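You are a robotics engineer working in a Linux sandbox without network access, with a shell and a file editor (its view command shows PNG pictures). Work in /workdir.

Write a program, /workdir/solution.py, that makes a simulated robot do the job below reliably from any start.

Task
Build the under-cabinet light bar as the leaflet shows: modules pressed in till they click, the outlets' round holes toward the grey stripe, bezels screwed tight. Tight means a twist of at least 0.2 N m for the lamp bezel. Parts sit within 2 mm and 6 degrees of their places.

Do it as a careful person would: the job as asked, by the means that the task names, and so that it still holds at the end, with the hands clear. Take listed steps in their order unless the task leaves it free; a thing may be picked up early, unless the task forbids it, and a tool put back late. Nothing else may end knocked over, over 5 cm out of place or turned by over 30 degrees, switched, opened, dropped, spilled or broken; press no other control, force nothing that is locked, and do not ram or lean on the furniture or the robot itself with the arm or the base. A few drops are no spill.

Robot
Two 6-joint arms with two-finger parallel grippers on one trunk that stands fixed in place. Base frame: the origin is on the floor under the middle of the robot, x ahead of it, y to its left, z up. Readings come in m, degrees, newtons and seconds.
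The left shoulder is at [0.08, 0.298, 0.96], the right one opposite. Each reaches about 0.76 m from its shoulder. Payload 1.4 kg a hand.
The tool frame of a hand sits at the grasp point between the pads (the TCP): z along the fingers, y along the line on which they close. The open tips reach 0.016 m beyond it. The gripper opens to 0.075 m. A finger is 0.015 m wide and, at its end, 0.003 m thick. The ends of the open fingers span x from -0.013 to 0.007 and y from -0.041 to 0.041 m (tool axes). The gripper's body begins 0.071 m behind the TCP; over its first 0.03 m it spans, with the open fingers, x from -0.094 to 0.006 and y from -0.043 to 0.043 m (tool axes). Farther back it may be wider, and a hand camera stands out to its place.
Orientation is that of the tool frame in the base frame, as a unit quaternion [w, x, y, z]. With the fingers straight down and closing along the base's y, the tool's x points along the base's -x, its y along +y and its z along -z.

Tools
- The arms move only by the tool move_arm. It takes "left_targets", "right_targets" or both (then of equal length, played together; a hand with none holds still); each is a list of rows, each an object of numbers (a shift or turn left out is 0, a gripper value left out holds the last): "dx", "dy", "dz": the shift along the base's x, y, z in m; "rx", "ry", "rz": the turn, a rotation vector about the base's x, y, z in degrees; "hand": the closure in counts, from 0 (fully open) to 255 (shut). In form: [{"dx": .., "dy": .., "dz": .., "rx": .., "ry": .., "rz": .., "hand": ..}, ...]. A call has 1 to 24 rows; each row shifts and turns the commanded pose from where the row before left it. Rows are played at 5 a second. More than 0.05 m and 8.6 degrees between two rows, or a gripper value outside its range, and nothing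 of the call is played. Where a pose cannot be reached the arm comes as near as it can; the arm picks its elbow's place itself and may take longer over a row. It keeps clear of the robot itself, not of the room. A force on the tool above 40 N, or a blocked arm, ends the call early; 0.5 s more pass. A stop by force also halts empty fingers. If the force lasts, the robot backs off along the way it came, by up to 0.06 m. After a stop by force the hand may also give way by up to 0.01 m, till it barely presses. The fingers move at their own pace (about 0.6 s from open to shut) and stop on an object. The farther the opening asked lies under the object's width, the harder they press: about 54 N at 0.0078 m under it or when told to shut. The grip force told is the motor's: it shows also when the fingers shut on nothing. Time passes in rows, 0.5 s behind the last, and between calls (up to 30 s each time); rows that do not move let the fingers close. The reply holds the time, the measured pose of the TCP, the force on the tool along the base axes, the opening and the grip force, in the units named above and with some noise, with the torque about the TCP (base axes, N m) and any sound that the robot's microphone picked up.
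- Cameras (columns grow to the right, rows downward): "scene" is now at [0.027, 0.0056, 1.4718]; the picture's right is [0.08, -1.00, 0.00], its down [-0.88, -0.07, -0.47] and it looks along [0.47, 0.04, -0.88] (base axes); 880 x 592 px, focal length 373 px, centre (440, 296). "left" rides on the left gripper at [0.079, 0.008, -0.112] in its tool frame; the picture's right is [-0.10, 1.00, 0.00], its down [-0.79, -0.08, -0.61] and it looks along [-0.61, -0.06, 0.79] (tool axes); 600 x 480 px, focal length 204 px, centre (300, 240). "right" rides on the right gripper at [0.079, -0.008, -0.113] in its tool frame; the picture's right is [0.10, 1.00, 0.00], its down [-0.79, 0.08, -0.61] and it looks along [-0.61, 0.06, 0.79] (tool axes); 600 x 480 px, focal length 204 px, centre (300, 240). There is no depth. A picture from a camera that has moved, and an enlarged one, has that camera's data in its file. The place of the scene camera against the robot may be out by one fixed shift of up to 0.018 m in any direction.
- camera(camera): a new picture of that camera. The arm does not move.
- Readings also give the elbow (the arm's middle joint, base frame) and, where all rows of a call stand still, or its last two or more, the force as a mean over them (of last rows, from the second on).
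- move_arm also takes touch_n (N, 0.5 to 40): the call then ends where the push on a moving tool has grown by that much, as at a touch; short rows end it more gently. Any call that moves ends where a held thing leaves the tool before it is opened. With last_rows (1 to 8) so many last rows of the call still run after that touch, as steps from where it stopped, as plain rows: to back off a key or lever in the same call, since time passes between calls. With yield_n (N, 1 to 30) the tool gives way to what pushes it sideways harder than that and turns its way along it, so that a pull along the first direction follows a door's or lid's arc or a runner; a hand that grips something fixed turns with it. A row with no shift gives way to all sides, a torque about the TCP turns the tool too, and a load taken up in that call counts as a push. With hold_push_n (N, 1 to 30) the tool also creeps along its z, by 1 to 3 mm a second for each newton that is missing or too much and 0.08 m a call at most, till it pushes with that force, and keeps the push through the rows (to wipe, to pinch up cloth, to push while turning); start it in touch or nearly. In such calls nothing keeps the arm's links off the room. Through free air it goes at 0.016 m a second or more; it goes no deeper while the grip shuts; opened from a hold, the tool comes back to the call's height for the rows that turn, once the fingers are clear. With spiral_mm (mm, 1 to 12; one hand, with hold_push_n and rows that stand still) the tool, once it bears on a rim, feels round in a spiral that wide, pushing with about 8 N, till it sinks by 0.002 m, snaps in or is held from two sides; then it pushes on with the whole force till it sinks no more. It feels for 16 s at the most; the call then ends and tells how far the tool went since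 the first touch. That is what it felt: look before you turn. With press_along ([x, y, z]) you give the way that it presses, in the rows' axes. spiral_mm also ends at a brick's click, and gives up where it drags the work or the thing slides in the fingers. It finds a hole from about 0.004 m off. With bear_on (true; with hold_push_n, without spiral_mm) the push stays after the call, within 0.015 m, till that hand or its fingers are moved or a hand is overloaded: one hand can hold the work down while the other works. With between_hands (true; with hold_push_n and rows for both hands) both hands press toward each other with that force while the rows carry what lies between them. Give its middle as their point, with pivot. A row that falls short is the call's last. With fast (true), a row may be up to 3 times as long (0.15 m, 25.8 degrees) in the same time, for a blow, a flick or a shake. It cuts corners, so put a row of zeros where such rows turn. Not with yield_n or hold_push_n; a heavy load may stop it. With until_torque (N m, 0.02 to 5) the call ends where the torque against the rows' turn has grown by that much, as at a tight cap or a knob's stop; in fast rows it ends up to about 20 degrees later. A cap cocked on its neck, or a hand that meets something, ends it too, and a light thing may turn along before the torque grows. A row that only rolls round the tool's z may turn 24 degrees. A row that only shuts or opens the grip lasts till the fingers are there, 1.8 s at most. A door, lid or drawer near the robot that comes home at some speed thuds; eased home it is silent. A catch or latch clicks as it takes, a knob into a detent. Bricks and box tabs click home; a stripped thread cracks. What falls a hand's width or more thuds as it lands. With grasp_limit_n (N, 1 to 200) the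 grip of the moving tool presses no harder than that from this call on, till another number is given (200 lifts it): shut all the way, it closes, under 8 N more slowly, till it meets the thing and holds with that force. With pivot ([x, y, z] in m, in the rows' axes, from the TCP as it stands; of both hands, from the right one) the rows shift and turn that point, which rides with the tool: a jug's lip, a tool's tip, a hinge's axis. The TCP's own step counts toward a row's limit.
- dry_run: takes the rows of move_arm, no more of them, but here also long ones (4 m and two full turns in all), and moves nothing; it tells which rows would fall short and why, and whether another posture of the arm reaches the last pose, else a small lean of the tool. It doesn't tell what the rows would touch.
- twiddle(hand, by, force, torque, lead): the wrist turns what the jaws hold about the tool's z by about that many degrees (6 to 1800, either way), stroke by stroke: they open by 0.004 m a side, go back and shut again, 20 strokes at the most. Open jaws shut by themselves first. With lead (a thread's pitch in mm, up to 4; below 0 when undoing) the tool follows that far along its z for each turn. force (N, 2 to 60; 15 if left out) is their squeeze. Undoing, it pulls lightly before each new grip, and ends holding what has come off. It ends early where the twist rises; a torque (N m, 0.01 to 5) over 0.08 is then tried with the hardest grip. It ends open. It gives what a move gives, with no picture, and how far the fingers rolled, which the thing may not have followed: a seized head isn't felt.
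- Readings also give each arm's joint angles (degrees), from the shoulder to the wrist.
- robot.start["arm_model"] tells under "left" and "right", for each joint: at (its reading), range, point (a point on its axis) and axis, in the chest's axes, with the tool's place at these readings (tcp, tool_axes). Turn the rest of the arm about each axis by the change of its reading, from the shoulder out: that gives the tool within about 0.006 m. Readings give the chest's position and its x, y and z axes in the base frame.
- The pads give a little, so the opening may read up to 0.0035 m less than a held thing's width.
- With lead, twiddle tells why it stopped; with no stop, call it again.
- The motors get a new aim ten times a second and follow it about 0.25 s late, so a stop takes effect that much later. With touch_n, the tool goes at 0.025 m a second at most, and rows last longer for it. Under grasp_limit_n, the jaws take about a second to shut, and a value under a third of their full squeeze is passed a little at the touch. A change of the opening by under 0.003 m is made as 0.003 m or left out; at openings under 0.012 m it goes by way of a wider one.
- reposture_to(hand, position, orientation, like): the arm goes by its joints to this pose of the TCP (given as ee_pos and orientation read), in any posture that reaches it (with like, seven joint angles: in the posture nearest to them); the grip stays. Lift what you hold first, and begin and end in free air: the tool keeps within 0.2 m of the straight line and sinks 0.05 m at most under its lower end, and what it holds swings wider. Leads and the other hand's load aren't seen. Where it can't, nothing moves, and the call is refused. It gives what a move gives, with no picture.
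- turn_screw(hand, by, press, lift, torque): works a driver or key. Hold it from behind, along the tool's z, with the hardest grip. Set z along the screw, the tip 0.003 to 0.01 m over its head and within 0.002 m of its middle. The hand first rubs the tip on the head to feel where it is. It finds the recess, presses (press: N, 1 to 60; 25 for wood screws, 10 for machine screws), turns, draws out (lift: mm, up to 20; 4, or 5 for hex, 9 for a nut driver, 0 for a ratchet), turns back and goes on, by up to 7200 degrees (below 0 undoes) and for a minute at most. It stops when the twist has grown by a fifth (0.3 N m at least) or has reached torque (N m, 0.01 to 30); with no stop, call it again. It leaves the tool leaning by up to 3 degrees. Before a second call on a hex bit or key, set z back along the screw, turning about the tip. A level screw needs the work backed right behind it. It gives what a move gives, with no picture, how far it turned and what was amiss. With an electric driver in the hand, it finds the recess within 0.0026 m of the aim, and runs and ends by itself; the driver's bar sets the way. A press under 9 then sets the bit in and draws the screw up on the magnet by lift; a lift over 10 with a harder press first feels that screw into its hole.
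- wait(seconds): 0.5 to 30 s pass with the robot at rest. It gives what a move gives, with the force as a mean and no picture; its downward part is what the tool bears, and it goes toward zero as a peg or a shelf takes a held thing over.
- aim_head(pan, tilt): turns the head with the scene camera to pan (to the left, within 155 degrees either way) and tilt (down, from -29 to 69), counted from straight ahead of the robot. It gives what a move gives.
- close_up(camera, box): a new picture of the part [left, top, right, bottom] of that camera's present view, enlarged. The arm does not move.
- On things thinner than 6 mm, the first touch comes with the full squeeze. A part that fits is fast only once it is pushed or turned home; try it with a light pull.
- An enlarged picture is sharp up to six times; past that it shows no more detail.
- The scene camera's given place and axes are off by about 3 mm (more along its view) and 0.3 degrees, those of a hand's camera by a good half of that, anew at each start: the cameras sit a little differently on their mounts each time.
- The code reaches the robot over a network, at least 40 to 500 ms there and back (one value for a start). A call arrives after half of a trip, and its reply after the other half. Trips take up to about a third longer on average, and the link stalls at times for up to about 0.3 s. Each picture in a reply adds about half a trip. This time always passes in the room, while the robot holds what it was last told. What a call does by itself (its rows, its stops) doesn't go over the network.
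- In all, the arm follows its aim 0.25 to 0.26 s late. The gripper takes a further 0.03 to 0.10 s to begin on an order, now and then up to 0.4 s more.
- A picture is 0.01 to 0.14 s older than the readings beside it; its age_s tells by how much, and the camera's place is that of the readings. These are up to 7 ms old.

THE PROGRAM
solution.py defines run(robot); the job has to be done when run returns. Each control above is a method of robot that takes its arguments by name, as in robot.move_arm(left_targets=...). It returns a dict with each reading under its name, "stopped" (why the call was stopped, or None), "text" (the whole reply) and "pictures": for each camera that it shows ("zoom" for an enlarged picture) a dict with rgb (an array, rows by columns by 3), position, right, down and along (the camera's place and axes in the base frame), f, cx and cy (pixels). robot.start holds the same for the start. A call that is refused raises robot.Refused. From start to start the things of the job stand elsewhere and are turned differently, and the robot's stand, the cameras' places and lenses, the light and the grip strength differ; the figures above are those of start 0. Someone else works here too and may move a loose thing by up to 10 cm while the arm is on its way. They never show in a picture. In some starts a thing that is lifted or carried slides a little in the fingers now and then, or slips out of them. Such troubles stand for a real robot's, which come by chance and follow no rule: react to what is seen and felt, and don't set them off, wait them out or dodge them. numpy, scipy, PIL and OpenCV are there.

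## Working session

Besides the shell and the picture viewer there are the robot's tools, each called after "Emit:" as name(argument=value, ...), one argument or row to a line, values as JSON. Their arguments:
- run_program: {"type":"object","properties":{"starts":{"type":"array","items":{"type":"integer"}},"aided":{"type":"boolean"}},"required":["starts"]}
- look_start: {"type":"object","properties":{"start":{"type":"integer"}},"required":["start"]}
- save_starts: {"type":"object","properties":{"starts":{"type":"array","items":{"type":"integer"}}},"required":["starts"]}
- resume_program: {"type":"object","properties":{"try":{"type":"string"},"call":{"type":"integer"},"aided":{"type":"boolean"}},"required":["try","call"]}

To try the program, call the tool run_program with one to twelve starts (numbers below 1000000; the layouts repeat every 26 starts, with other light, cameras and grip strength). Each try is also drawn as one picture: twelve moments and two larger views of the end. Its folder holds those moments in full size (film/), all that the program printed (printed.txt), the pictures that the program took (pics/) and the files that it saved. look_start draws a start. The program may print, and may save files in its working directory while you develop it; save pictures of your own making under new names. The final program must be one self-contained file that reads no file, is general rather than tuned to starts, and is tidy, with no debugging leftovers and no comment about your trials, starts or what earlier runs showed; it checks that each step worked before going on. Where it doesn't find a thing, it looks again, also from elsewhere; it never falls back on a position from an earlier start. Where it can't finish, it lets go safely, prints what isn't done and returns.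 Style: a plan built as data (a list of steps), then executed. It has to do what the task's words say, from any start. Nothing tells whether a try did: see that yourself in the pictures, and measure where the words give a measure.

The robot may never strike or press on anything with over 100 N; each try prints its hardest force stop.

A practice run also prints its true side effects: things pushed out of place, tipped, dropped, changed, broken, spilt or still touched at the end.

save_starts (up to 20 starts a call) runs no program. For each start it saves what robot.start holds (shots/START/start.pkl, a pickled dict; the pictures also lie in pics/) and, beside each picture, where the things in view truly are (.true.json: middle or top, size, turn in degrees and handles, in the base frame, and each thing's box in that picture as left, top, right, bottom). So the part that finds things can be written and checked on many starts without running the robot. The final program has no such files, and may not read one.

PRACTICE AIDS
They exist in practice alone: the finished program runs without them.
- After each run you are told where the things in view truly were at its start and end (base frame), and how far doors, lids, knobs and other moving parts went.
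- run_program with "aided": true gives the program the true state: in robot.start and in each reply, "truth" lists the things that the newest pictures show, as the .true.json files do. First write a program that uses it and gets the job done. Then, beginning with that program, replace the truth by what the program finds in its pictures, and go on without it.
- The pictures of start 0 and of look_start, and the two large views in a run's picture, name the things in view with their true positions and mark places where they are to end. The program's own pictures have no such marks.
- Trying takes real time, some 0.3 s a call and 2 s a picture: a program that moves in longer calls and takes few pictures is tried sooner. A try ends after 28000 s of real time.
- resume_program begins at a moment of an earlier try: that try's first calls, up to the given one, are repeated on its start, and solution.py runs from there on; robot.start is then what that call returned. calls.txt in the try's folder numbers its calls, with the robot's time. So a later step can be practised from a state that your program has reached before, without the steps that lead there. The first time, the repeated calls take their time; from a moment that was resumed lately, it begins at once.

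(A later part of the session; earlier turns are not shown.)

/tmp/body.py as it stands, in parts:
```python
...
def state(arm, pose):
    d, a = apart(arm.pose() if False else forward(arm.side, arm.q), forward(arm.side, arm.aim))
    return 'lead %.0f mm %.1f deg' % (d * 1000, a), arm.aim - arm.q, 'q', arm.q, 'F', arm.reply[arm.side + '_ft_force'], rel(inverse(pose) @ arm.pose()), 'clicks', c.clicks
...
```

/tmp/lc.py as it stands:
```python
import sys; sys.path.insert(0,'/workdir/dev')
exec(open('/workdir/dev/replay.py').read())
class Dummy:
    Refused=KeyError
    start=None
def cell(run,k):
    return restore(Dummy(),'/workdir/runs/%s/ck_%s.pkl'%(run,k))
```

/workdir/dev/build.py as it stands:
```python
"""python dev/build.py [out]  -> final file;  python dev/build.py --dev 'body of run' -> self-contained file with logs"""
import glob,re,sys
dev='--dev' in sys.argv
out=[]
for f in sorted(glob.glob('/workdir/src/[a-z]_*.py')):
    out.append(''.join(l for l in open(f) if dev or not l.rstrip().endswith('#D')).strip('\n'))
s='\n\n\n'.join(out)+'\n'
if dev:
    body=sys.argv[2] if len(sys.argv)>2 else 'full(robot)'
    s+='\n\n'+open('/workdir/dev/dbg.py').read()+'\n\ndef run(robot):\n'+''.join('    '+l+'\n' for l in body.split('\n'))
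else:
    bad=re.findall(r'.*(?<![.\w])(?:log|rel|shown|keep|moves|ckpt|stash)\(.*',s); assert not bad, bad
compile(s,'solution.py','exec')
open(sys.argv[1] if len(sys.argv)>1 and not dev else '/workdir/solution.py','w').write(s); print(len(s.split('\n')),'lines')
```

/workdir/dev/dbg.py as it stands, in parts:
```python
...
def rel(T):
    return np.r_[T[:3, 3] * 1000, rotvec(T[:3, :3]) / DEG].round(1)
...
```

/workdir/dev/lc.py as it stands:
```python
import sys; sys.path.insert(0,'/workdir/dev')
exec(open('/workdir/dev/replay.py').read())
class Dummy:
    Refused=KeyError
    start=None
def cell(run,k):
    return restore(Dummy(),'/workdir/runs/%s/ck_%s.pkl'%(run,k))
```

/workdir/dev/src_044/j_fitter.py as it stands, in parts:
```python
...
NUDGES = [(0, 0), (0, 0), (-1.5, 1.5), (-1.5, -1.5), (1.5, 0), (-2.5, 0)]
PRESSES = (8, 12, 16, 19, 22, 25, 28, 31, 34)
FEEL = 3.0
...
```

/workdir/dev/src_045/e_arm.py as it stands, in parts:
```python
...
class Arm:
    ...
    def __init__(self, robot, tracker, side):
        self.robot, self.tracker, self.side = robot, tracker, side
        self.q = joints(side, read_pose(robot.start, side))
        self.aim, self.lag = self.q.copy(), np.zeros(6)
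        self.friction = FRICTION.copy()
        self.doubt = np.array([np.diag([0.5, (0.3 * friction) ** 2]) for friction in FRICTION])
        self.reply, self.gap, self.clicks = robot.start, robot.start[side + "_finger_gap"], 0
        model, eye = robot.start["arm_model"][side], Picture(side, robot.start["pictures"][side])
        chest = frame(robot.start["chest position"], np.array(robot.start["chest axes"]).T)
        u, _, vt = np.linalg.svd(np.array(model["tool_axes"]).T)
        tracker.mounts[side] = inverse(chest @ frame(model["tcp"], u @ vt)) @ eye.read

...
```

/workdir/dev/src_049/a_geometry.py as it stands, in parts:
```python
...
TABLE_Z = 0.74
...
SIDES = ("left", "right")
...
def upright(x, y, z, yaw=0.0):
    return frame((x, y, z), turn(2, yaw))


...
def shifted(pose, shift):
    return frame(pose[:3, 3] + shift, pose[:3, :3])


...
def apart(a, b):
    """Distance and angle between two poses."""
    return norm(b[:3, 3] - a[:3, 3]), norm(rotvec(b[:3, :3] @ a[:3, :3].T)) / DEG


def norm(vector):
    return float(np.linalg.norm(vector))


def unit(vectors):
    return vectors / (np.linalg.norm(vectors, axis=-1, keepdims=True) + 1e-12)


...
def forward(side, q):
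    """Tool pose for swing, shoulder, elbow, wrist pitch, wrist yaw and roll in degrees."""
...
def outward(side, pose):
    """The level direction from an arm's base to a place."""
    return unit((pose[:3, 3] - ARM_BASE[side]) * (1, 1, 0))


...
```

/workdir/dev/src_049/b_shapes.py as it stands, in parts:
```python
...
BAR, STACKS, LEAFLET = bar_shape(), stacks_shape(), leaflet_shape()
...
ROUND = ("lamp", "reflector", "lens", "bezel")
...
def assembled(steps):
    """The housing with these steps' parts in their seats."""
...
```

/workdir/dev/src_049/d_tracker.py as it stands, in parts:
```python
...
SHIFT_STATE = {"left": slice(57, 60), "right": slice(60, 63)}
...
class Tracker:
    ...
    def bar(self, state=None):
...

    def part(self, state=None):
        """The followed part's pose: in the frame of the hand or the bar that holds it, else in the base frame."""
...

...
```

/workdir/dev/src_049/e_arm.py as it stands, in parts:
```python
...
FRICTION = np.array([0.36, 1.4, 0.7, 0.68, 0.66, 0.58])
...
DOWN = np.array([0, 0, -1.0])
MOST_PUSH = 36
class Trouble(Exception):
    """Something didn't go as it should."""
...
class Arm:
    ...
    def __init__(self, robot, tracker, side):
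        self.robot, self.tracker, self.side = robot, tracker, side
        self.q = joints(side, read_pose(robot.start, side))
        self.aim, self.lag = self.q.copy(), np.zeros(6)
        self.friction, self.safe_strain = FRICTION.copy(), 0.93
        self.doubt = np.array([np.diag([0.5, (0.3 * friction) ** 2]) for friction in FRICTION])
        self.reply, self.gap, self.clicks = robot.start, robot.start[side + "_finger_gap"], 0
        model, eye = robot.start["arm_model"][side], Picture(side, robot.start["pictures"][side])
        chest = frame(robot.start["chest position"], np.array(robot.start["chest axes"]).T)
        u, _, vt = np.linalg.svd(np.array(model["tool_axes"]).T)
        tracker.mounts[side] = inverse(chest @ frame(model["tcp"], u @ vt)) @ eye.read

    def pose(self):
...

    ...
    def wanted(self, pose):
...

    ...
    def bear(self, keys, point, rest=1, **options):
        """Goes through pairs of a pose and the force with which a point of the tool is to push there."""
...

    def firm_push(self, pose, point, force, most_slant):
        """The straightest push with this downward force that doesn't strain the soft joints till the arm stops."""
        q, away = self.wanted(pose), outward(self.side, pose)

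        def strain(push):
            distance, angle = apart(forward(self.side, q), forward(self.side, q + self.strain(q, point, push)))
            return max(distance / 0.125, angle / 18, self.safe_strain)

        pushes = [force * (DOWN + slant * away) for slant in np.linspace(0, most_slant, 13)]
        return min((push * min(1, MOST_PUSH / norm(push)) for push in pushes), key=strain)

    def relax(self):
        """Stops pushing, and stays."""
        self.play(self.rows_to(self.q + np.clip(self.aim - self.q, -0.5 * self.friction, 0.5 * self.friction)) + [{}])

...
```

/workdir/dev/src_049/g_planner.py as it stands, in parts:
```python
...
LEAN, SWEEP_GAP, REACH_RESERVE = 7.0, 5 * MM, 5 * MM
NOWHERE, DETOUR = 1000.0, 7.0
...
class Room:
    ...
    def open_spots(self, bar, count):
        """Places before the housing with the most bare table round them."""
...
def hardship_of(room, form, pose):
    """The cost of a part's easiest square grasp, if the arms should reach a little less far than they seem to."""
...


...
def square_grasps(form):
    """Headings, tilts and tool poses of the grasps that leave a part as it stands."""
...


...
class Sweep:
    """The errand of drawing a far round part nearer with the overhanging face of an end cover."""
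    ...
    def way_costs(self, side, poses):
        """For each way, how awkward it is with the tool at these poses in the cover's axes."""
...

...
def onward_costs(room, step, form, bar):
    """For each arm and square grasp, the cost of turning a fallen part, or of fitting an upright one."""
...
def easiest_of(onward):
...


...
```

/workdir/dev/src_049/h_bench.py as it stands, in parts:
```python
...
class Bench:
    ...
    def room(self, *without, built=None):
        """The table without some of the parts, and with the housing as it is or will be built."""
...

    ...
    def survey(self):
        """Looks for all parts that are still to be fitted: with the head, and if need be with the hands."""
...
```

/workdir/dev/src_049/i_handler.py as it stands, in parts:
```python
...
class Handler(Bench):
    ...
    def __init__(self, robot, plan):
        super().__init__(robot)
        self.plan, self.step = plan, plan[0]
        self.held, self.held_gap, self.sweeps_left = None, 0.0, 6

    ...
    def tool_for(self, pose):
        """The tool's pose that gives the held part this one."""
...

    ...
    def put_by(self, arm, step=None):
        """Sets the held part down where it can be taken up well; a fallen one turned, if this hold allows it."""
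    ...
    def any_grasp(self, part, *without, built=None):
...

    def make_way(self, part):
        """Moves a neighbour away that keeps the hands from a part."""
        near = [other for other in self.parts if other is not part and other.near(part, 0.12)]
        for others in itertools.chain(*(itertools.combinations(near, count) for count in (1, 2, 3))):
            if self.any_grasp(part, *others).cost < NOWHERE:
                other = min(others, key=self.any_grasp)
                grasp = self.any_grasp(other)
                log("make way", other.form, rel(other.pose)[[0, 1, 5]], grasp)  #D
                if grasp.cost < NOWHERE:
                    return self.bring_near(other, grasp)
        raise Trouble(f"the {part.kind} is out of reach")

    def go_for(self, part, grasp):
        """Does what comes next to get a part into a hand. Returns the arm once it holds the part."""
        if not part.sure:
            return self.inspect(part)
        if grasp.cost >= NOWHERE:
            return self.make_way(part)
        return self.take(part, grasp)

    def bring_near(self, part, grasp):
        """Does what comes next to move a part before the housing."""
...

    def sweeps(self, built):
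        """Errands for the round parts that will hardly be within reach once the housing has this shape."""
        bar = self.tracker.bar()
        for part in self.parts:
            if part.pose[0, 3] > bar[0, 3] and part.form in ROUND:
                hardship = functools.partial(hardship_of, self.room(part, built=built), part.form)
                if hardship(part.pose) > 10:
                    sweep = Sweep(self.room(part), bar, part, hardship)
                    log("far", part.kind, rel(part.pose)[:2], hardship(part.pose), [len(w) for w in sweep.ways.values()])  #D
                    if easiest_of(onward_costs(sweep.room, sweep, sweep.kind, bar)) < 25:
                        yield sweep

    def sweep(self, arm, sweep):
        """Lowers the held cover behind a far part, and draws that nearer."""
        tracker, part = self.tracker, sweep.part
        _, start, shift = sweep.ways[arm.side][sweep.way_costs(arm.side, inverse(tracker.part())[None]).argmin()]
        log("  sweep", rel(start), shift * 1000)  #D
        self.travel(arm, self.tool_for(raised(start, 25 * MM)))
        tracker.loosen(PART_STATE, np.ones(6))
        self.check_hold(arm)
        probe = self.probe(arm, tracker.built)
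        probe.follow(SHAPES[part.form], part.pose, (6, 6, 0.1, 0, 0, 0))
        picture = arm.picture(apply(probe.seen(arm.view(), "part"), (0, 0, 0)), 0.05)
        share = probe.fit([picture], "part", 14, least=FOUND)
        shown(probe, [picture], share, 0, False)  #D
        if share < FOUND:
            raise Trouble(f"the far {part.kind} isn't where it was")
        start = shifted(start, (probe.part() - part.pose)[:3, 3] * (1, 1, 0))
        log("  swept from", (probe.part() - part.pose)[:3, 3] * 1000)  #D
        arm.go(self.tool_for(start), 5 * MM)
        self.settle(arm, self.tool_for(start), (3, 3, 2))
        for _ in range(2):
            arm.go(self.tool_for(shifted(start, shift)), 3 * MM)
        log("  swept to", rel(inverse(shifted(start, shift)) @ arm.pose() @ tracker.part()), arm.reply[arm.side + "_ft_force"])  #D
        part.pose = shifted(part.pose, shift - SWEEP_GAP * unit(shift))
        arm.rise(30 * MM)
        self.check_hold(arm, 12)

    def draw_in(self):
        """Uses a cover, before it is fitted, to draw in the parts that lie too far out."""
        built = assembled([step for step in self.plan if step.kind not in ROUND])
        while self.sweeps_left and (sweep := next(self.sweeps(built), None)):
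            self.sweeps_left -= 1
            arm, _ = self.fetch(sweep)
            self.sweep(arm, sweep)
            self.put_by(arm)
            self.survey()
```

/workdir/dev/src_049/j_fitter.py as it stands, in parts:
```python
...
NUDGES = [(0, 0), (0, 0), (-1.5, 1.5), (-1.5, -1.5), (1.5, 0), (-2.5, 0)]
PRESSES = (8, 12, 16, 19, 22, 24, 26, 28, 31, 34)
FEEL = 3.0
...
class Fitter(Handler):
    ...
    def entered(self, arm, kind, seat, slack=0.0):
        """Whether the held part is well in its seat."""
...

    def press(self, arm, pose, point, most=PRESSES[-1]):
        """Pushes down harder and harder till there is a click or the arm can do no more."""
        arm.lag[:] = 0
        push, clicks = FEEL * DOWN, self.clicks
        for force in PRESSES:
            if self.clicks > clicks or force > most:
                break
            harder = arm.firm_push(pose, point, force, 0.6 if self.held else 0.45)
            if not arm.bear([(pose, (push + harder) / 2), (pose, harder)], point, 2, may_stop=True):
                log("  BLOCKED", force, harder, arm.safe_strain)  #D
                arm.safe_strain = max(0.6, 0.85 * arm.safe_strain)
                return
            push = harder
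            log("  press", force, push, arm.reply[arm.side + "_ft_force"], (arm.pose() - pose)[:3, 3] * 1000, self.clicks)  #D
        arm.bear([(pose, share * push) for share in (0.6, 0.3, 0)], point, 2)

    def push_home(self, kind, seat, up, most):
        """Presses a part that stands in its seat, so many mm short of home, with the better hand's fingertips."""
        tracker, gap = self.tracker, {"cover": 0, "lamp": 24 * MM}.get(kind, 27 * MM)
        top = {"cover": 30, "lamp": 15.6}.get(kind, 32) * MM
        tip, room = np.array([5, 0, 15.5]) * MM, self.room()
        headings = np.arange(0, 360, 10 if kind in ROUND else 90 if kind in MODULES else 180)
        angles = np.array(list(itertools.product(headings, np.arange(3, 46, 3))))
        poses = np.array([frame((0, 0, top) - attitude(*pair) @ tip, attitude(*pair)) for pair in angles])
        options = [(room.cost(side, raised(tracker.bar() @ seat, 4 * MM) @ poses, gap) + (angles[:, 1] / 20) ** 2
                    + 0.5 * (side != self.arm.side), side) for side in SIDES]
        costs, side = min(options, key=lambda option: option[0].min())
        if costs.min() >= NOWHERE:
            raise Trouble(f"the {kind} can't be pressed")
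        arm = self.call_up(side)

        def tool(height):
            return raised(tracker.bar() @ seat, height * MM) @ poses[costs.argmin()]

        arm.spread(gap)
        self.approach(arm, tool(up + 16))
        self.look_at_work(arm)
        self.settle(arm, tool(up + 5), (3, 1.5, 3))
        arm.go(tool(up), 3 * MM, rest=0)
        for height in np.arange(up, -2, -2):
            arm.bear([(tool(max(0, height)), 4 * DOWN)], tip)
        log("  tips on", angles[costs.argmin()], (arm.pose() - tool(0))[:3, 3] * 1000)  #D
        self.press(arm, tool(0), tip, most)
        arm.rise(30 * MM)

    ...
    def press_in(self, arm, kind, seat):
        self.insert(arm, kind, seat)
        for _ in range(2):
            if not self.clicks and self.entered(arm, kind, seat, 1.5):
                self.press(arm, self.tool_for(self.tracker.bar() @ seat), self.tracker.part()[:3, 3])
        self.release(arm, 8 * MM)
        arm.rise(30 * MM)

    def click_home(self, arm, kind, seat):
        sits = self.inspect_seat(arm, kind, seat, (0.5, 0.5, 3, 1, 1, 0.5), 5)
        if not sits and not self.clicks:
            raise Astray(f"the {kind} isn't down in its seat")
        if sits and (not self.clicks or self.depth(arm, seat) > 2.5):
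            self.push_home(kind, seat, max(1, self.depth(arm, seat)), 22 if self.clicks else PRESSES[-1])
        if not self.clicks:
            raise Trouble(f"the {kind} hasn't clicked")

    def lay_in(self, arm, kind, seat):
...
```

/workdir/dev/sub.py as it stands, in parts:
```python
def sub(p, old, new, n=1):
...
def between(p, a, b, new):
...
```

```bash
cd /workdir
cat > /tmp/edit51.py <<'EOF'
exec(open('/workdir/dev/sub.py').read())
sub('e_arm.py', "        self.friction, self.safe_strain = FRICTION.copy(), 0.93\n", "        self.friction = FRICTION.copy()\n")
between('e_arm.py', "    def firm_push(", "    def relax(", '''    def firm_push(self, pose, point, force, most_slant):
        """A push with this downward force, slanted outward as far as that keeps the soft joints from overstrain."""
        q, away = self.wanted(pose), outward(self.side, pose)

        def strain(push):
            distance, angle = apart(forward(self.side, q), forward(self.side, q + self.strain(q, point, push)))
            return max(distance / 0.13, angle / 18, 1)

        pushes = [force * (DOWN + slant * away) for slant in np.linspace(0, most_slant, 10)]
        return min((push * min(1, MOST_PUSH / norm(push)) for push in pushes), key=strain)

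''')
between('j_fitter.py', "    def press(", "    def push_home(", '''    def press(self, arm, pose, point, most=PRESSES[-1]):
        """Pushes harder and harder till there is a click; briefly, since a lasting push counts as a blocked arm."""
        clicks = self.clicks
        for force in PRESSES:
            if self.clicks > clicks or force > most:
                break
            arm.lag[:] = 0
            push = arm.firm_push(pose, point, force, 0.45 if self.held else 0.1)
            ran = arm.bear([(pose, push)] * 3 + [(pose, 5 * DOWN)], point, 2, may_stop=True)
            log("  press", force, push, arm.reply[arm.side + "_ft_force"], (arm.pose() - pose)[:3, 3] * 1000, self.clicks)  #D
            if not ran and "blocked" not in arm.reply["stopped"]:
                raise Trouble(f"pressing was cut short: {arm.reply['stopped']}")
        arm.bear([(pose, 0 * DOWN)], point, 2)

''')
sub('j_fitter.py', '''        for _ in range(2):
            if not self.clicks and self.entered(arm, kind, seat, 1.5):
                self.press(arm, self.tool_for(self.tracker.bar() @ seat), self.tracker.part()[:3, 3])
''', '''        if not self.clicks:
            self.press(arm, self.tool_for(self.tracker.bar() @ seat), self.tracker.part()[:3, 3])
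''')
sub('j_fitter.py', "PRESSES = (8, 12, 16, 19, 22, 24, 26, 28, 31, 34)", "PRESSES = (8, 12, 16, 19, 22, 25, 28, 31, 34)")
EOF
python /tmp/edit51.py
cat > /tmp/b21.py <<'EOF'
exec(open('/workdir/dev/lc.py').read())
def log(*a): pass
for k in (0,4):
    c=cell('049_start73',k); tr=c.tracker; bar=tr.bar()
    print('ck',k,{s:tr.state[SHIFT_STATE[s]] for s in SIDES}, rel(bar), 'leaflet', rel(c.leaflet))
    built=assembled([s for s in c.plan if s.kind not in ROUND])
    for p in c.parts:
        if p.pose[0,3]>bar[0,3]:
            g=c.any_grasp(p); g2=c.any_grasp(p,built=built); g3=c.any_grasp(p,built=STACKS)
            print(p.form,rel(p.pose)[:2],'now',g.side,np.array([g.cost,*g[3:]]),'| built',g2.side,np.array([g2.cost,*g2[3:]]),'| stacks %.1f'%g3.cost, 'hard %.1f'%(hardship_of(c.room(p,built=built),p.form,p.pose)))
            if p.form in ROUND and hardship_of(c.room(p,built=built),p.form,p.pose)>10:
                h=functools.partial(hardship_of,c.room(p,built=built),p.form)
                sw=Sweep(c.room(p),bar,p,h); on=onward_costs(sw.room,sw,'cover',bar)
                print('    sweep',[len(w) for w in sw.ways.values()],{s:round(float(v.min()),1) for s,v in on.items()})
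EOF
python /tmp/b21.py; ls runs/049_start73/fits | grep survey | head -3
```

```text
ck 0 {'left': array([15.3,  2.4, -1. ]), 'right': array([-24.7,   6.9,  -5.5])} [625.4  19.7 773.    0.    0.   -0. ] leaflet [819.3  25.3 740.    0.    0.    0. ]
cover [ 782.9 -272. ] now right [ 29.1 210.   60.  -23.3  27. ] | built right [ 29.1 210.   60.  -23.3  27. ] | stacks 29.1 hard 1013.0
usb [ 696.3 -281.1] now right [  7.3 180.   51.    0.    0. ] | built right [  7.3 180.   51.    0.    0. ] | stacks 7.3 hard 1005.5
lamp [776.9 263.6] now left [10.3  0.  57.   0.   0. ] | built left [10.6  0.  57.   0.   0. ] | stacks 10.6 hard 10.6
    sweep [228, 112] {'left': 1.6, 'right': 1000.0}
lens [729.8 100.7] now left [1005.5    0.    60.     0.     0. ] | built left [1005.5    0.    60.     0.     0. ] | stacks 1005.5 hard 1005.5
    sweep [44, 2] {'left': 4.6, 'right': 1000.0}
bezel [744.3 -76.7] now left [1013.  330.   48.    0.    0.] | built left [1013.  330.   48.    0.    0.] | stacks 1013.0 hard 1013.0
    sweep [36, 110] {'left': 1000.0, 'right': 11.1}
bezel [748.4   8.6] now right [1013.   20.   51.    0.    0.] | built right [1013.   20.   51.    0.    0.] | stacks 1013.0 hard 1013.0
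    sweep [96, 32] {'left': 5.8, 'right': 1000.0}
ck 4 {'left': array([15.3,  3.2,  1. ]), 'right': array([-23.7,   4.8,   6. ])} [626.7  19.3 773.    0.    0.    0. ] leaflet [820.7  24.9 740.    0.    0.    0. ]
usb [ 697.9 -281.1] now right [  7.8 180.   51.    0.    0. ] | built right [  7.8 180.   51.    0.    0. ] | stacks 7.8 hard 1005.5
lamp [737.1 238.3] now left [  1.6 340.   51.    0.    0. ] | built left [  1.6 340.   51.    0.    0. ] | stacks 4.3 hard 1.6
lens [704.1  97.5] now left [ 2.  0. 51.  0.  0.] | built left [ 2.  0. 51.  0.  0.] | stacks 1010.0 hard 2.0
bezel [705.8 -49.6] now right [ 3.5 20.  60.   0.   0. ] | built right [ 3.5 20.  60.   0.   0. ] | stacks 1009.8 hard 11.0
    sweep [0, 0] {'left': 1000.0, 'right': 1000.0}
bezel [749.1   8.6] now right [1013.   20.   45.    0.    0.] | built right [1013.   20.   45.    0.    0.] | stacks 1013.0 hard 1013.0
    sweep [8, 14] {'left': 1000.0, 'right': 1000.0}
0030_survey.jpg
0074_survey.jpg
0116_survey.jpg
```

```bash
cd /workdir; cat > /tmp/edit51b.py <<'EOF'
exec(open('/workdir/dev/sub.py').read())
between('i_handler.py', "    def make_way(", "    def go_for(", '''    def obstacle(self, part, workable):
        """A neighbour to move away first, and its grasp, so that a part becomes workable without some of them."""
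        near = [other for other in self.parts if other is not part and other.near(part, 0.12)]
        for others in itertools.chain(*(itertools.combinations(near, count) for count in (1, 2, 3))):
            other = min(others, key=self.any_grasp)
            if (grasp := self.any_grasp(other)).cost < NOWHERE and workable(*others):
                log("obstacle", other.form, rel(other.pose)[[0, 1, 5]], grasp)  #D
                return other, grasp
        return None

    def make_way(self, part):
        """Moves a neighbour away that keeps the hands from a part."""
        obstacle = self.obstacle(part, lambda *others: self.any_grasp(part, *others).cost < NOWHERE)
        if not obstacle:
            raise Trouble(f"the {part.kind} is out of reach")
        self.bring_near(*obstacle)

''')
between('i_handler.py', "    def sweeps(", "    def sweep(self", '''    def hardship(self, part, *without):
        """How hard it will be to take a part, by its pose, once the covers and modules are in."""
        built = assembled([step for step in self.plan if step.kind not in ROUND])
        return functools.partial(hardship_of, self.room(part, *without, built=built), part.form)

    def plan_sweep(self, part, *without):
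        """The errand of drawing a part nearer, if a hand can do that."""
        bar = self.tracker.bar()
        sweep = Sweep(self.room(part, *without), bar, part, self.hardship(part, *without))
        log("far", part.kind, rel(part.pose)[:2], sweep.hardship(part.pose), len(without), [len(w) for w in sweep.ways.values()])  #D
        return sweep if easiest_of(onward_costs(sweep.room, sweep, sweep.kind, bar)) < 25 else None

''')
between('i_handler.py', "    def draw_in(", None, '''    def draw_in(self):
        """Uses a cover, before it is fitted, to draw in the round parts that lie too far out."""
        while self.errands_left:
            behind = [part for part in self.parts if part.pose[0, 3] > self.tracker.bar()[0, 3] and part.form in ROUND]
            far = {part: cost for part in behind if (cost := self.hardship(part)(part.pose)) > 10}
            obstacles = (self.obstacle(part, functools.partial(self.plan_sweep, part))
                         for part, cost in far.items() if cost >= NOWHERE)
            errand = next(filter(None, itertools.chain(map(self.plan_sweep, far), obstacles)), None)
            if errand is None:
                return
            self.errands_left -= 1
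            if isinstance(errand, Sweep):
                arm, _ = self.fetch(errand)
                self.sweep(arm, errand)
                self.put_by(arm)
                self.survey()
            else:
                self.bring_near(*errand)
''')
sub('i_handler.py', "self.held, self.held_gap, self.sweeps_left = None, 0.0, 6", "self.held, self.held_gap, self.errands_left = None, 0.0, 14")
EOF
python /tmp/edit51b.py; grep -n "sweeps_left\|sweeps(" src/*.py dev/*.py
cat > /tmp/d21.py <<'EOF'
exec(open('/workdir/dev/lc.py').read())
def sim(run,k):
    c=cell(run,k); c.errands_left=14; tr=c.tracker; bar=tr.bar(); c.mishaps=[]
    for p in c.parts: p.checked=True; p.belief=1
    t=time.time()
    def fetch(e): print('  SWEEP',e.part.kind,rel(e.part.pose)[:2]); return None,None
    def sweep(arm,e):
        _,poses=square_grasps('cover'); best=None
        for side in SIDES:
            w=e.way_costs(side,poses)
            if w.size and (best is None or w.min()<best[0]): best=(w.min(),side,e.ways[side][w.min(1).argmin()][2])
        e.part.pose=shifted(e.part.pose,best[2]-SWEEP_GAP*unit(best[2])); print('     ->',best[1],'%.1f'%best[0],rel(e.part.pose)[:2])
    def near(p,g):
        x,y,_=c.room(p).open_spots(bar,1)[0]; print('  BRING',p.kind,rel(p.pose)[:2],'%.1f'%g.cost,'to',x,y); p.pose=upright(x,y,TABLE_Z)
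    c.fetch,c.sweep,c.put_by,c.survey,c.bring_near=fetch,sweep,lambda a:None,lambda:None,near
    c.draw_in()
    print(run,k,'%.0fs'%(time.time()-t),'left',c.errands_left,[(p.kind,round(float(c.hardship(p)(p.pose)),1)) for p in c.parts if p.form in ROUND and p.pose[0,3]>bar[0,3]],flush=True)
for a in sys.argv[1:]:
    run,k=a.split(':'); sim(run,k)
EOF
timeout 550 python /tmp/d21.py 049_start73:0 049_start73:t1 049_start25:0
```

```text
dev/solution_045.py:1997:        self.held, self.held_gap, self.sweeps_left = None, 0.0, 6
dev/solution_045.py:2233:    def sweeps(self, built):
dev/solution_045.py:2269:        while self.sweeps_left and (sweep := next(self.sweeps(built), None)):
dev/solution_045.py:2270:            self.sweeps_left -= 1
dev/t_sweep.py:12:        sw=next(c.sweeps(built),None)
  30 far lamp [776.9 263.6] 10.583968916468283 0 [228, 112]
  SWEEP lamp [776.9 263.6]
     -> left 1.6 [747.3 245. ]
  30 far lens [729.8 100.7] 1005.5117161616378 0 [44, 2]
  SWEEP lens [729.8 100.7]
     -> left 4.6 [704.8  99.2]
  30 far bezel [744.3 -76.7] 1013.0000244514702 0 [36, 110]
  SWEEP bezel [744.3 -76.7]
     -> right 11.1 [706.1 -52.9]
  30 far bezel [748.4   8.6] 1013.0004179623636 0 [16, 18]
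  30 far bezel [748.4   8.6] 1013.0004179623636 1 [16, 18]
  30 far bezel [748.4   8.6] 1013.0004179623636 1 [174, 196]
  30 obstacle bezel [706.1 -52.9   0. ] Grasp(cost=np.float64(3.2282362075222872), side='right', opening=0.07200000000000001, heading=np.float64(20.0), tilt=np.float64(60.0), bank=0, short=0)
  BRING bezel [706.1 -52.9] 3.2 to 0.33999999999999997 -0.014000000000000012
  30 far bezel [748.4   8.6] 1013.0004179623636 0 [174, 196]
  SWEEP bezel [748.4   8.6]
     -> left 5.8 [704.5 -24.5]
049_start73 0 4s left 9 [('lamp', 1.9), ('lens', 2.0), ('bezel', 3.4)]
 215 far bezel [749.1   8.7] 1013.0005422744679 0 [8, 14]
 215 far bezel [749.1   8.7] 1013.0005422744679 1 [8, 14]
 215 far bezel [749.1   8.7] 1013.0005422744679 1 [168, 200]
 215 obstacle bezel [705.8 -49.6   0. ] Grasp(cost=np.float64(3.310984115145306), side='right', opening=0.07200000000000001, heading=np.float64(20.0), tilt=np.float64(60.0), bank=0, short=0)
  BRING bezel [705.8 -49.6] 3.3 to 0.348 -0.0040000000000000036
 215 far bezel [749.1   8.7] 1013.0005422744679 0 [168, 200]
  SWEEP bezel [749.1   8.7]
     -> left 6.1 [705.2 -24.5]
049_start73 t1 2s left 12 [('lamp', 1.6), ('lens', 2.0), ('bezel', 3.6)]
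  30 far bezel [703.7  39.1] 1006.0017165713343 0 [156, 164]
  SWEEP bezel [703.7  39.1]
     -> right 1.1 [654.8  64.2]
049_start25 0 1s left 13 [('lens', 2.6), ('bezel', 0.0), ('bezel', 1.7), ('bezel', 1.5)]
```

```bash
cd /workdir; (timeout 500 python dev/t_plan.py 0 0 5 10 13 | cut -c1-260); python dev/build.py /tmp/final.py; awk 'length>120' /tmp/final.py; python -m pyflakes /tmp/final.py 2>/dev/null | head; python dev/build.py --dev && tail -3 solution.py; rm -rf dev/src_051; cp -r src dev/src_051
```

```text
0 5s [-4.4  1.3] covL0> covL9 covR33[s30 b11 -0]> covR15 outL27 outR15> outL18 usbL30 swiR45m5 lamL18 lamL30 lamR27 refL12 refL33 refR21 lenL12 lenL18 lenR21 bezL12 bezL30 bezL42
5 5s [2.8 3. ] covL24 covR6 outR33 outR30> outR36 usbR15 swiR18 g:lens:FAIL lamL24 lamR24 lamR15 refL18 refR18 refL30> refR12 lenL18 lenR18 lenR27 bezR42 bezR30 bezL54> bezR12
10 8s [-26.9  -4.2] covL-3> covL27 covR0> covR21 outL9> outL45 outR46[s22 b0 -0](17)>7 outL45m7 usbR45> usbR36 swiR33 g: bezR51> g: bezL51> g:bezel:FAIL lamL39 lamR42 lamR27 refL30 refR33 refR21 lenL27 lenR33 lenR36 bezL33 bezR36 bezR24
13 5s [ 9.3 -7.6] covL39 covR55[s-37 b-11 -0](14)> covR24 outR12> outL27 outR55[s22 b0 -3](15)> outL30 usbR61[s7 b-15 -11](32)>8 usbL45 swiR42 g: bezL48> lamL24 lamL36 lamR33 refL18 refL27 refR27 lenL18 lenL27 lenR27 bezL42 bezL30 bezL45m5
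2815 lines
2956 lines

def run(robot):
    full(robot)
```

Emit:
run_program(
  starts=[99,65,31,43],
)

```text
start 99: the program ran to its end; ended at 2248 s after 1365 calls; force stops 0; side effects: none; picture: runs/051_start99/film.png
truly, at the start (base frame, m): reflector middle [0.482, 0.122, 0.746], turned -116.0 degrees; frosted lens middle [0.728, 0.101, 0.746], turned 33.0 degrees; reflector middle [0.46, 0.04, 0.746], turned 17.0 degrees; frosted lens middle [0.482, -0.306, 0.746], turned -36.0 degrees; reflector middle [0.466, -0.12, 0.746], turned 135.0 degrees; frosted lens middle [0.481, -0.21, 0.746], turned -40.0 degrees; end cover middle [0.781, -0.271, 0.755], turned -109.0 degrees; end cover middle [0.374, 0.065, 0.755], turned -121.0 degrees; lamp module middle [0.774, 0.263, 0.75], turned 94.0 degrees; lamp bezel middle [0.743, -0.076, 0.759], turned 4.0 degrees; lamp module middle [0.507, 0.217, 0.75], turned -33.0 degrees; lamp bezel middle [0.426, 0.211, 0.759], turned 156.0 degrees; lamp module middle [0.542, 0.292, 0.75], turned 138.0 degrees; lamp bezel middle [0.747, 0.009, 0.759], turned 1.0 degrees; outlet module middle [0.362, -0.198, 0.756], turned -92.0 degrees; outlet module middle [0.436, -0.043, 0.756], turned 135.0 degrees
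truly, at the end (base frame, m): reflector middle [0.626, 0.192, 0.795], turned -104.0 degrees; frosted lens middle [0.698, 0.098, 0.746], turned 38.0 degrees; reflector middle [0.627, 0.02, 0.795], turned 17.0 degrees; frosted lens middle [0.627, 0.02, 0.802], turned 25.0 degrees; reflector middle [0.628, -0.152, 0.795], turned 124.0 degrees; frosted lens middle [0.626, 0.192, 0.802], turned 31.0 degrees; end cover middle [0.627, -0.203, 0.758], turned -90.0 degrees; end cover middle [0.625, 0.243, 0.758], turned 90.0 degrees; lamp module middle [0.627, -0.152, 0.784], turned 38.0 degrees; lamp bezel middle [0.326, 0.2, 0.759], turned 61.0 degrees; lamp module middle [0.626, 0.02, 0.784], turned -42.0 degrees; lamp bezel middle [0.426, 0.211, 0.759], turned 156.0 degrees; lamp module middle [0.626, 0.192, 0.784], turned 129.0 degrees; lamp bezel middle [0.373, -0.096, 0.759], turned 0.0 degrees; outlet module middle [0.626, 0.13, 0.768], turned -90.0 degrees; outlet module middle [0.626, 0.082, 0.768], turned -90.0 degrees

start 65: the program ran to its end; ended at 3053 s after 1666 calls; force stops 0; side effects: none; picture: runs/051_start65/film.png
truly, at the start (base frame, m): reflector middle [0.465, 0.32, 0.746], turned 111.0 degrees; frosted lens middle [0.346, 0.037, 0.746], turned -43.0 degrees; reflector middle [0.45, 0.077, 0.746], turned 88.0 degrees; frosted lens middle [0.428, -0.03, 0.746], turned 156.0 degrees; reflector middle [0.437, 0.17, 0.746], turned 180.0 degrees; frosted lens middle [0.373, -0.229, 0.746], turned -12.0 degrees; end cover middle [0.724, -0.131, 0.755], turned -8.0 degrees; end cover middle [0.669, 0.358, 0.755], turned 63.0 degrees; lamp module middle [0.367, 0.161, 0.75], turned -91.0 degrees; lamp bezel middle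 [0.687, 0.23, 0.759], turned -72.0 degrees; lamp module middle [0.435, 0.398, 0.75], turned -66.0 degrees; lamp bezel middle [0.7, 0.141, 0.759], turned -93.0 degrees; lamp module middle [0.376, 0.31, 0.75], turned -153.0 degrees; lamp bezel middle [0.696, 0.047, 0.759], turned -110.0 degrees; outlet module middle [0.546, -0.213, 0.756], turned -55.0 degrees; outlet module middle [0.673, -0.037, 0.756], turned -25.0 degrees
truly, at the end (base frame, m): frosted lens middle [0.578, 0.246, 0.802], turned -36.0 degrees; frosted lens middle [0.577, 0.074, 0.802], turned 151.0 degrees; frosted lens middle [0.574, -0.099, 0.802], turned 27.0 degrees; end cover middle [0.574, -0.149, 0.758], turned -90.0 degrees; end cover middle [0.578, 0.298, 0.758], turned 90.0 degrees; lamp bezel middle [0.577, 0.246, 0.793], turned -45.0 degrees; lamp bezel middle [0.575, -0.098, 0.793], turned -121.0 degrees; lamp bezel middle [0.576, 0.074, 0.793], turned -107.0 degrees; outlet module middle [0.577, 0.184, 0.768], turned -91.0 degrees; outlet module middle [0.576, 0.136, 0.768], turned -90.0 degrees; charger module middle [0.575, 0.012, 0.768], turned 89.0 degrees; switch module middle [0.575, -0.036, 0.768], turned -91.0 degrees; blue border tile middle [0.487, 0.511, 0.745], turned -2.0 degrees; yellow border tile middle [0.487, 0.567, 0.745], turned -1.0 degrees; yellow border tile middle [0.488, 0.455, 0.745], turned 0.0 degrees; blue border tile middle [0.487, 0.623, 0.745], turned 2.0 degrees

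start 31: the program ran to its end; ended at 1898 s after 1200 calls; force stops 0; side effects: none; picture: runs/051_start31/film.png
truly, at the start (base frame, m): reflector middle [0.624, 0.109, 0.746], turned 134.0 degrees; frosted lens middle [0.768, -0.358, 0.746], turned 172.0 degrees; reflector middle [0.406, -0.002, 0.746], turned -128.0 degrees; frosted lens middle [0.377, -0.22, 0.746], turned -110.0 degrees; reflector middle [0.434, -0.151, 0.746], turned -90.0 degrees; frosted lens middle [0.647, -0.235, 0.746], turned -17.0 degrees; end cover middle [0.453, -0.385, 0.755], turned 8.0 degrees; end cover middle [0.579, 0.23, 0.755], turned 1.0 degrees; lamp module middle [0.328, 0.066, 0.75], turned -13.0 degrees; lamp bezel middle [0.731, 0.17, 0.759], turned 31.0 degrees; lamp module middle [0.451, -0.098, 0.75], turned -174.0 degrees; lamp bezel middle [0.623, -0.026, 0.759], turned -93.0 degrees; lamp module middle [0.305, 0.159, 0.75], turned -36.0 degrees; lamp bezel middle [0.633, -0.144, 0.759], turned -80.0 degrees; outlet module middle [0.357, -0.135, 0.756], turned 27.0 degrees; outlet module middle [0.649, -0.328, 0.756], turned 18.0 degrees
truly, at the end (base frame, m): frosted lens middle [0.524, -0.251, 0.802], turned 171.0 degrees; frosted lens middle [0.524, 0.093, 0.802], turned -82.0 degrees; frosted lens middle [0.525, -0.079, 0.802], turned -7.0 degrees; end cover middle [0.524, 0.145, 0.758], turned 90.0 degrees; end cover middle [0.524, -0.302, 0.758], turned -90.0 degrees; lamp bezel middle [0.524, -0.251, 0.793], turned -44.0 degrees; lamp bezel middle [0.523, 0.093, 0.793], turned -45.0 degrees; lamp bezel middle [0.524, -0.079, 0.793], turned -69.0 degrees; outlet module middle [0.523, 0.031, 0.768], turned -89.0 degrees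; outlet module middle [0.524, -0.017, 0.768], turned -89.0 degrees; charger module middle [0.524, -0.141, 0.768], turned -90.0 degrees; switch module middle [0.524, -0.189, 0.768], turned 90.0 degrees; blue border tile middle [0.437, 0.473, 0.745], turned 2.0 degrees; yellow border tile middle [0.437, 0.417, 0.745], turned -1.0 degrees; blue border tile middle [0.437, 0.361, 0.745], turned -2.0 degrees; yellow border tile middle [0.522, 0.473, 0.745], turned 3.0 degrees

start 43: the program ran to its end; ended at 1974 s after 1205 calls; force stops 0; side effects: none; picture: runs/051_start43/film.png
truly, at the start (base frame, m): reflector middle [0.511, 0.244, 0.746], turned 70.0 degrees; frosted lens middle [0.458, -0.074, 0.746], turned -169.0 degrees; reflector middle [0.432, 0.012, 0.746], turned -31.0 degrees; frosted lens middle [0.327, -0.065, 0.746], turned 26.0 degrees; reflector middle [0.677, -0.026, 0.746], turned 10.0 degrees; frosted lens middle [0.423, -0.163, 0.746], turned 2.0 degrees; end cover middle [0.395, -0.359, 0.755], turned -60.0 degrees; end cover middle [0.488, 0.054, 0.755], turned -3.0 degrees; lamp module middle [0.768, 0.246, 0.75], turned 127.0 degrees; lamp bezel middle [0.712, 0.137, 0.759], turned -83.0 degrees; lamp module middle [0.344, 0.117, 0.75], turned 137.0 degrees; lamp bezel middle [0.712, 0.052, 0.759], turned -78.0 degrees; lamp module middle [0.432, 0.165, 0.75], turned 91.0 degrees; lamp bezel middle [0.773, -0.334, 0.759], turned -4.0 degrees; outlet module middle [0.691, -0.264, 0.756], turned 175.0 degrees; outlet module middle [0.582, -0.35, 0.756], turned 152.0 degrees
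truly, at the end (base frame, m): reflector middle [0.577, 0.142, 0.795], turned 60.0 degrees; frosted lens middle [0.458, -0.074, 0.746], turned -169.0 degrees; reflector middle [0.577, -0.03, 0.795], turned -40.0 degrees; frosted lens middle [0.327, -0.065, 0.746], turned 26.0 degrees; reflector middle [0.642, -0.032, 0.746], turned 10.0 degrees; frosted lens middle [0.423, -0.163, 0.746], turned 2.0 degrees; end cover middle [0.576, -0.253, 0.758], turned -90.0 degrees; end cover middle [0.576, 0.193, 0.758], turned 90.0 degrees; lamp module middle [0.576, -0.202, 0.783], turned 65.0 degrees; lamp bezel middle [0.346, 0.025, 0.759], turned -83.0 degrees; lamp module middle [0.576, -0.03, 0.784], turned 107.0 degrees; lamp bezel middle [0.332, -0.195, 0.759], turned -138.0 degrees; lamp module middle [0.576, 0.142, 0.784], turned 89.0 degrees; lamp bezel middle [0.751, -0.294, 0.759], turned -10.0 degrees; outlet module middle [0.576, 0.032, 0.768], turned -90.0 degrees; outlet module middle [0.576, 0.08, 0.768], turned -91.0 degrees
```

```bash
cd /workdir; for s in 99 43; do echo "#### $s"; grep -E "^[a-zA-Z]|GAVE|FINISHED|LOST|obstacle|gather|far [a-z]|swept to|GUESS|ANY SPOT|LEAN" runs/051_start$s/out.txt | cut -c1-150 | uniq -c | awk '{$1=($1>1?"x"$1:""); print}' | head -90; done
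```

```text
#### 99
 30 far lens [728.8 100.7] 1005.5117465997649 0 [40, 2]
 49 swept to [ 2.2 1.3 -2.8 -0.3 -0.3 0.3] [6.1, -1.3, -2.7]
 72 far bezel [743.5 -76.7] 1013.0000190596793 0 [36, 118]
 94 swept to [ 0.1 5.8 0.2 1.2 0. -0.9] [6.7, 0.7, -2.2]
 116 far lamp [777. 263.6] 10.65664423341805 0 [228, 112]
 137 swept to [-0. -4.9 -2.2 -0.3 0. 0.2] [7.8, -0.6, -4.2]
 158 far bezel [707. -53.8] 11.638701844573616 0 [0, 0]
 158 far bezel [749. 8.5] 1013.0005609736909 0 [16, 20]
 158 far bezel [749. 8.5] 1013.0005609736909 1 [16, 20]
 158 far bezel [749. 8.5] 1013.0005609736909 1 [182, 198]
 158 obstacle bezel [707. -53.8 0. ] Grasp(cost=np.float64(3.6092080842429435), side='right', opening=0.07200000000000001, heading=np.float64(10.0)
 186 far bezel [749. 8.5] 1013.0005845410939 0 [182, 198]
 211 swept to [ 2.6 8.4 1.6 0.8 -0.6 1.4] [8.1, -3.4, -2.7]
 232 far bezel [712. -19.9] 1009.992219621403 0 [0, 0]
 232 far bezel [712. -19.9] 1009.992219621403 1 [0, 0]
 left end cover: done
 264 far bezel [712. -19.9] 1009.9826333543311 0 [0, 0]
 264 far bezel [712. -19.9] 1009.9826333543311 1 [0, 0]
 right end cover: the cover is out of reach
 289 far bezel [711.6 -21.2] 1010.1906439338662 0 [0, 0]
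 289 far bezel [711.6 -21.2] 1010.1906439338662 1 [0, 0]
 322 LEAN 6 6.127741923546093
 right end cover: done
 first outlet: done
 second outlet: done
 USB module: done
 switch: done
 684 gather lens [700.2 97.9] 5.573521763119764 1010.0001233260155
 left lamp: the lens isn't where it was
 707 gather lens [700.2 97.5] 7.58527017053225 1010.0001187045624
 714 gather lens [698.9 97.3] 7.494152659470675 1010.0001080901645
 left lamp: the lens isn't where it was
 752 gather bezel [710.6 -21.2] 17.480844174077827 1012.3666070457172
 left lamp: the fingers didn't get hold of the bezel
 778 gather bezel [709.2 -27.6] 18.962057658439846 1011.3560178001072
 786 gather bezel [708.8 -26.3] 18.987043998428355 1010.2248477170624
 left lamp: done
 middle lamp: done
 right lamp: done
 left reflector: done
 middle reflector: done
 right reflector: done
 left lens: done
 middle lens: done
 right lens: matmul: Input operand 0 does not have enough dimensions (has 0, gufunc core with signature (n?,k),(k,m?)->(n?,m?) requires 1)
x13 right lens: the lens is out of reach
 1365 GAVE UP
#### 43
 30 far lamp [768.5 246.7] 1013.0005258116101 0 [172, 66]
 50 swept to [-0.4 1.2 -0.8 0.4 -0. 0.2] [7.7, -0.7, -4.3]
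 73 far reflector [672.8 -27.6] 1005.5005867663562 0 [2, 38]
 94 swept to [ 1. 0.7 -1.7 0.8 -0.3 -0.2] [9.1, 3.7, -2.6]
 116 far reflector [839.7 571.1] 1013.0001200954796 0 [0, 0]
 116 far bezel [ 774. -335.8] 12.851982117439519 0 [178, 158]
 142 swept to [-1.5 10.4 2. 1.3 0.5 -1.5] [8.1, -1.2, -1.9]
 165 far reflector [839.7 571.1] 1013.0001201386779 0 [0, 0]
 165 far bezel [711.7 50.9] 1007.7434538738025 0 [40, 134]
 185 swept to [-2.6 9.2 1.7 1.1 0.6 -1.5] [8.7, 3.8, -3.2]
 207 far reflector [838.7 571.1] 1013.0001169381769 0 [0, 0]
 left end cover: done
 240 far reflector [838.7 571.1] 1013.00010330107 0 [0, 0]
 right end cover: done
 first outlet: done
 second outlet: done
 USB module: done
 switch: done
 520 gather reflector [838.7 571.1] 1013.0000858721671 1013.0000858721671
 left lamp: matmul: Input operand 0 does not have enough dimensions (has 0, gufunc core with signature (n?,k),(k,m?)->(n?,m?) requires 1)
 540 gather reflector [840.1 571.5] 1013.000085933628 1013.000085933628
 left lamp: matmul: Input operand 0 does not have enough dimensions (has 0, gufunc core with signature (n?,k),(k,m?)->(n?,m?) requires 1)
 556 gather reflector [839.7 571.1] 1013.0000883717161 1013.0000883717161
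 left lamp: the reflector isn't where it was
 574 gather reflector [839.7 571.1] 1013.0000881206214 1013.0000881206214
 left lamp: the reflector isn't where it was
 592 gather reflector [839.7 571.1] 1013.0000879302193 1013.0000879302193
 left lamp: the reflector isn't where it was
 610 gather reflector [839.7 571.1] 1013.0000877860019 1013.0000877860019
 left lamp: the reflector isn't where it was
 628 gather reflector [839.7 571.1] 1013.0000876704099 1013.0000876704099
 left lamp: matmul: Input operand 0 does not have enough dimensions (has 0, gufunc core with signature (n?,k),(k,m?)->(n?,m?) requires 1)
 644 gather reflector [839.7 571.1] 1013.0000875770043 1013.0000875770043
 left lamp: the reflector isn't where it was
 662 gather bezel [669.7 75.4] 1.0819258059498356 13.626912027488268
 684 gather bezel [711.7 136. ] 0.54984573502712 3.82827526547158
 left lamp: done
 middle lamp: done
 right lamp: done
 left reflector: done
 middle reflector: done
x2 right reflector: the reflector isn't where it was
 972 gather reflector [839.7 571.1] 1013.0000878119695 1013.0000878119695
 right reflector: the reflector isn't where it was
 990 gather reflector [839.7 571.1] 1013.0000878162222 1013.0000878162222
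x2 right reflector: the reflector isn't where it was
 1026 gather reflector [839.7 570.1] 1013.0000985079308 1013.0000985079308
x4 right reflector: the reflector isn't where it was
 1122 gather reflector [841.1 570.1] 1013.0001015892998 1013.0001015892998
 right reflector: the reflector isn't where it was
 1140 gather reflector [840.1 570.1] 1013.0000978723534 1013.0000978723534
 right reflector: the reflector isn't where it was
 1158 gather reflector [840.1 570.1] 1013.0000978948314 1013.0000978948314
 right reflector: the reflector isn't where it was
 1176 gather reflector [840.1 570.1] 1013.0000979158361 1013.0000979158361
 right reflector: the reflector isn't where it was
 1194 gather reflector [840.1 570.1] 1013.0000979388058 1013.0000979388058
 right reflector: the reflector isn't where it was
 1205 GAVE UP
```

```bash
cd /workdir; for s in 65 31; do echo "#### $s"; grep -E "^[a-zA-Z]|GAVE|FINISHED|LOST|obstacle|GUESS|ANY SPOT|LEAN" runs/051_start$s/out.txt | grep -v ": done" | cut -c1-150; done; for s in 99 43 65 31; do echo $s; awk '/=====/{name=$3" "$4} /  press /{last=$3" "$4" "$5" "$6" "$7" clicks "$NF} /blocked/{print "   blocked"} /(: done)/{if(last!=""){print "  " name " :: " last; last=""}}' runs/051_start$s/out.txt; done
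```

```text
#### 65
second outlet: the left arm was stopped: stopped in row 5 (left hand): the held thing left the tool; the commanded pose is now the measured one
 356 LOST outlet [288.7 -29.8 761.3   0.2   0.   31.5]
USB module: the usb isn't where it was
USB module: the left hand doesn't come to rest where it should
USB module: the usb lies askew
1666 FINISHED
#### 31
second outlet: the right hand doesn't come to rest where it should
1200 FINISHED
99
  first outlet :: 25 [ 10.8 -3.3 -25. clicks 1
  second outlet :: 19 [ 7.1 -2.8 -19. clicks 1
  USB module :: 19 [ 4.3 2. -19. clicks 1
  switch  :: 25 [ 9.4 3.5 -25. clicks 1
  left lamp :: 16 [ 3.1 -0.6 -16. clicks 1
  middle lamp :: 16 [ 5. -2.5 -16. clicks 1
  right lamp :: 19 [ 4.6 1.2 -19. clicks 1
43
  first outlet :: 16 [ 1.5 -0.6 -16. clicks 1
  second outlet :: 28 [ 11.2 -5.9 -28. clicks 1
  USB module :: 25 [ 5.8 2.3 -25. clicks 1
  switch  :: 22 [ 4.2 1.3 -22. clicks 1
  left lamp :: 12 [ 0. 0. -12.] clicks 1
  middle lamp :: 16 [ 2.1 1.1 -16. clicks 1
  right lamp :: 19 [ 0.9 0.2 -19. clicks 1
65
  first outlet :: 19 [ 0. 0. -19.] clicks 1
  second outlet :: 16 [ 0. 0. -16.] clicks 1
   blocked
  USB module :: 22 [ 7.6 -4.4 -22. clicks 1
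  switch  :: 22 [ 4.9 2.5 -22. clicks 1
  left lamp :: 19 [ 1.9 -0.2 -19. clicks 1
   blocked
   blocked
  middle lamp :: 16 [ 0. 0. -16.] clicks 1
  right lamp :: 19 [ 2.7 1. -19. clicks 1
31
  first outlet :: 22 [ 3.6 2.6 -22. clicks 1
  second outlet :: 16 [ 0.7 0.4 -16. clicks 1
  USB module :: 19 [ 0. 0. -19.] clicks 1
  switch  :: 16 [ 0. 0. -16.] clicks 1
  left lamp :: 19 [ 0.9 -0.4 -19. clicks 1
  middle lamp :: 19 [ 0. 0. -19.] clicks 1
  right lamp :: 19 [ 0. 0. -19.] clicks 1
```

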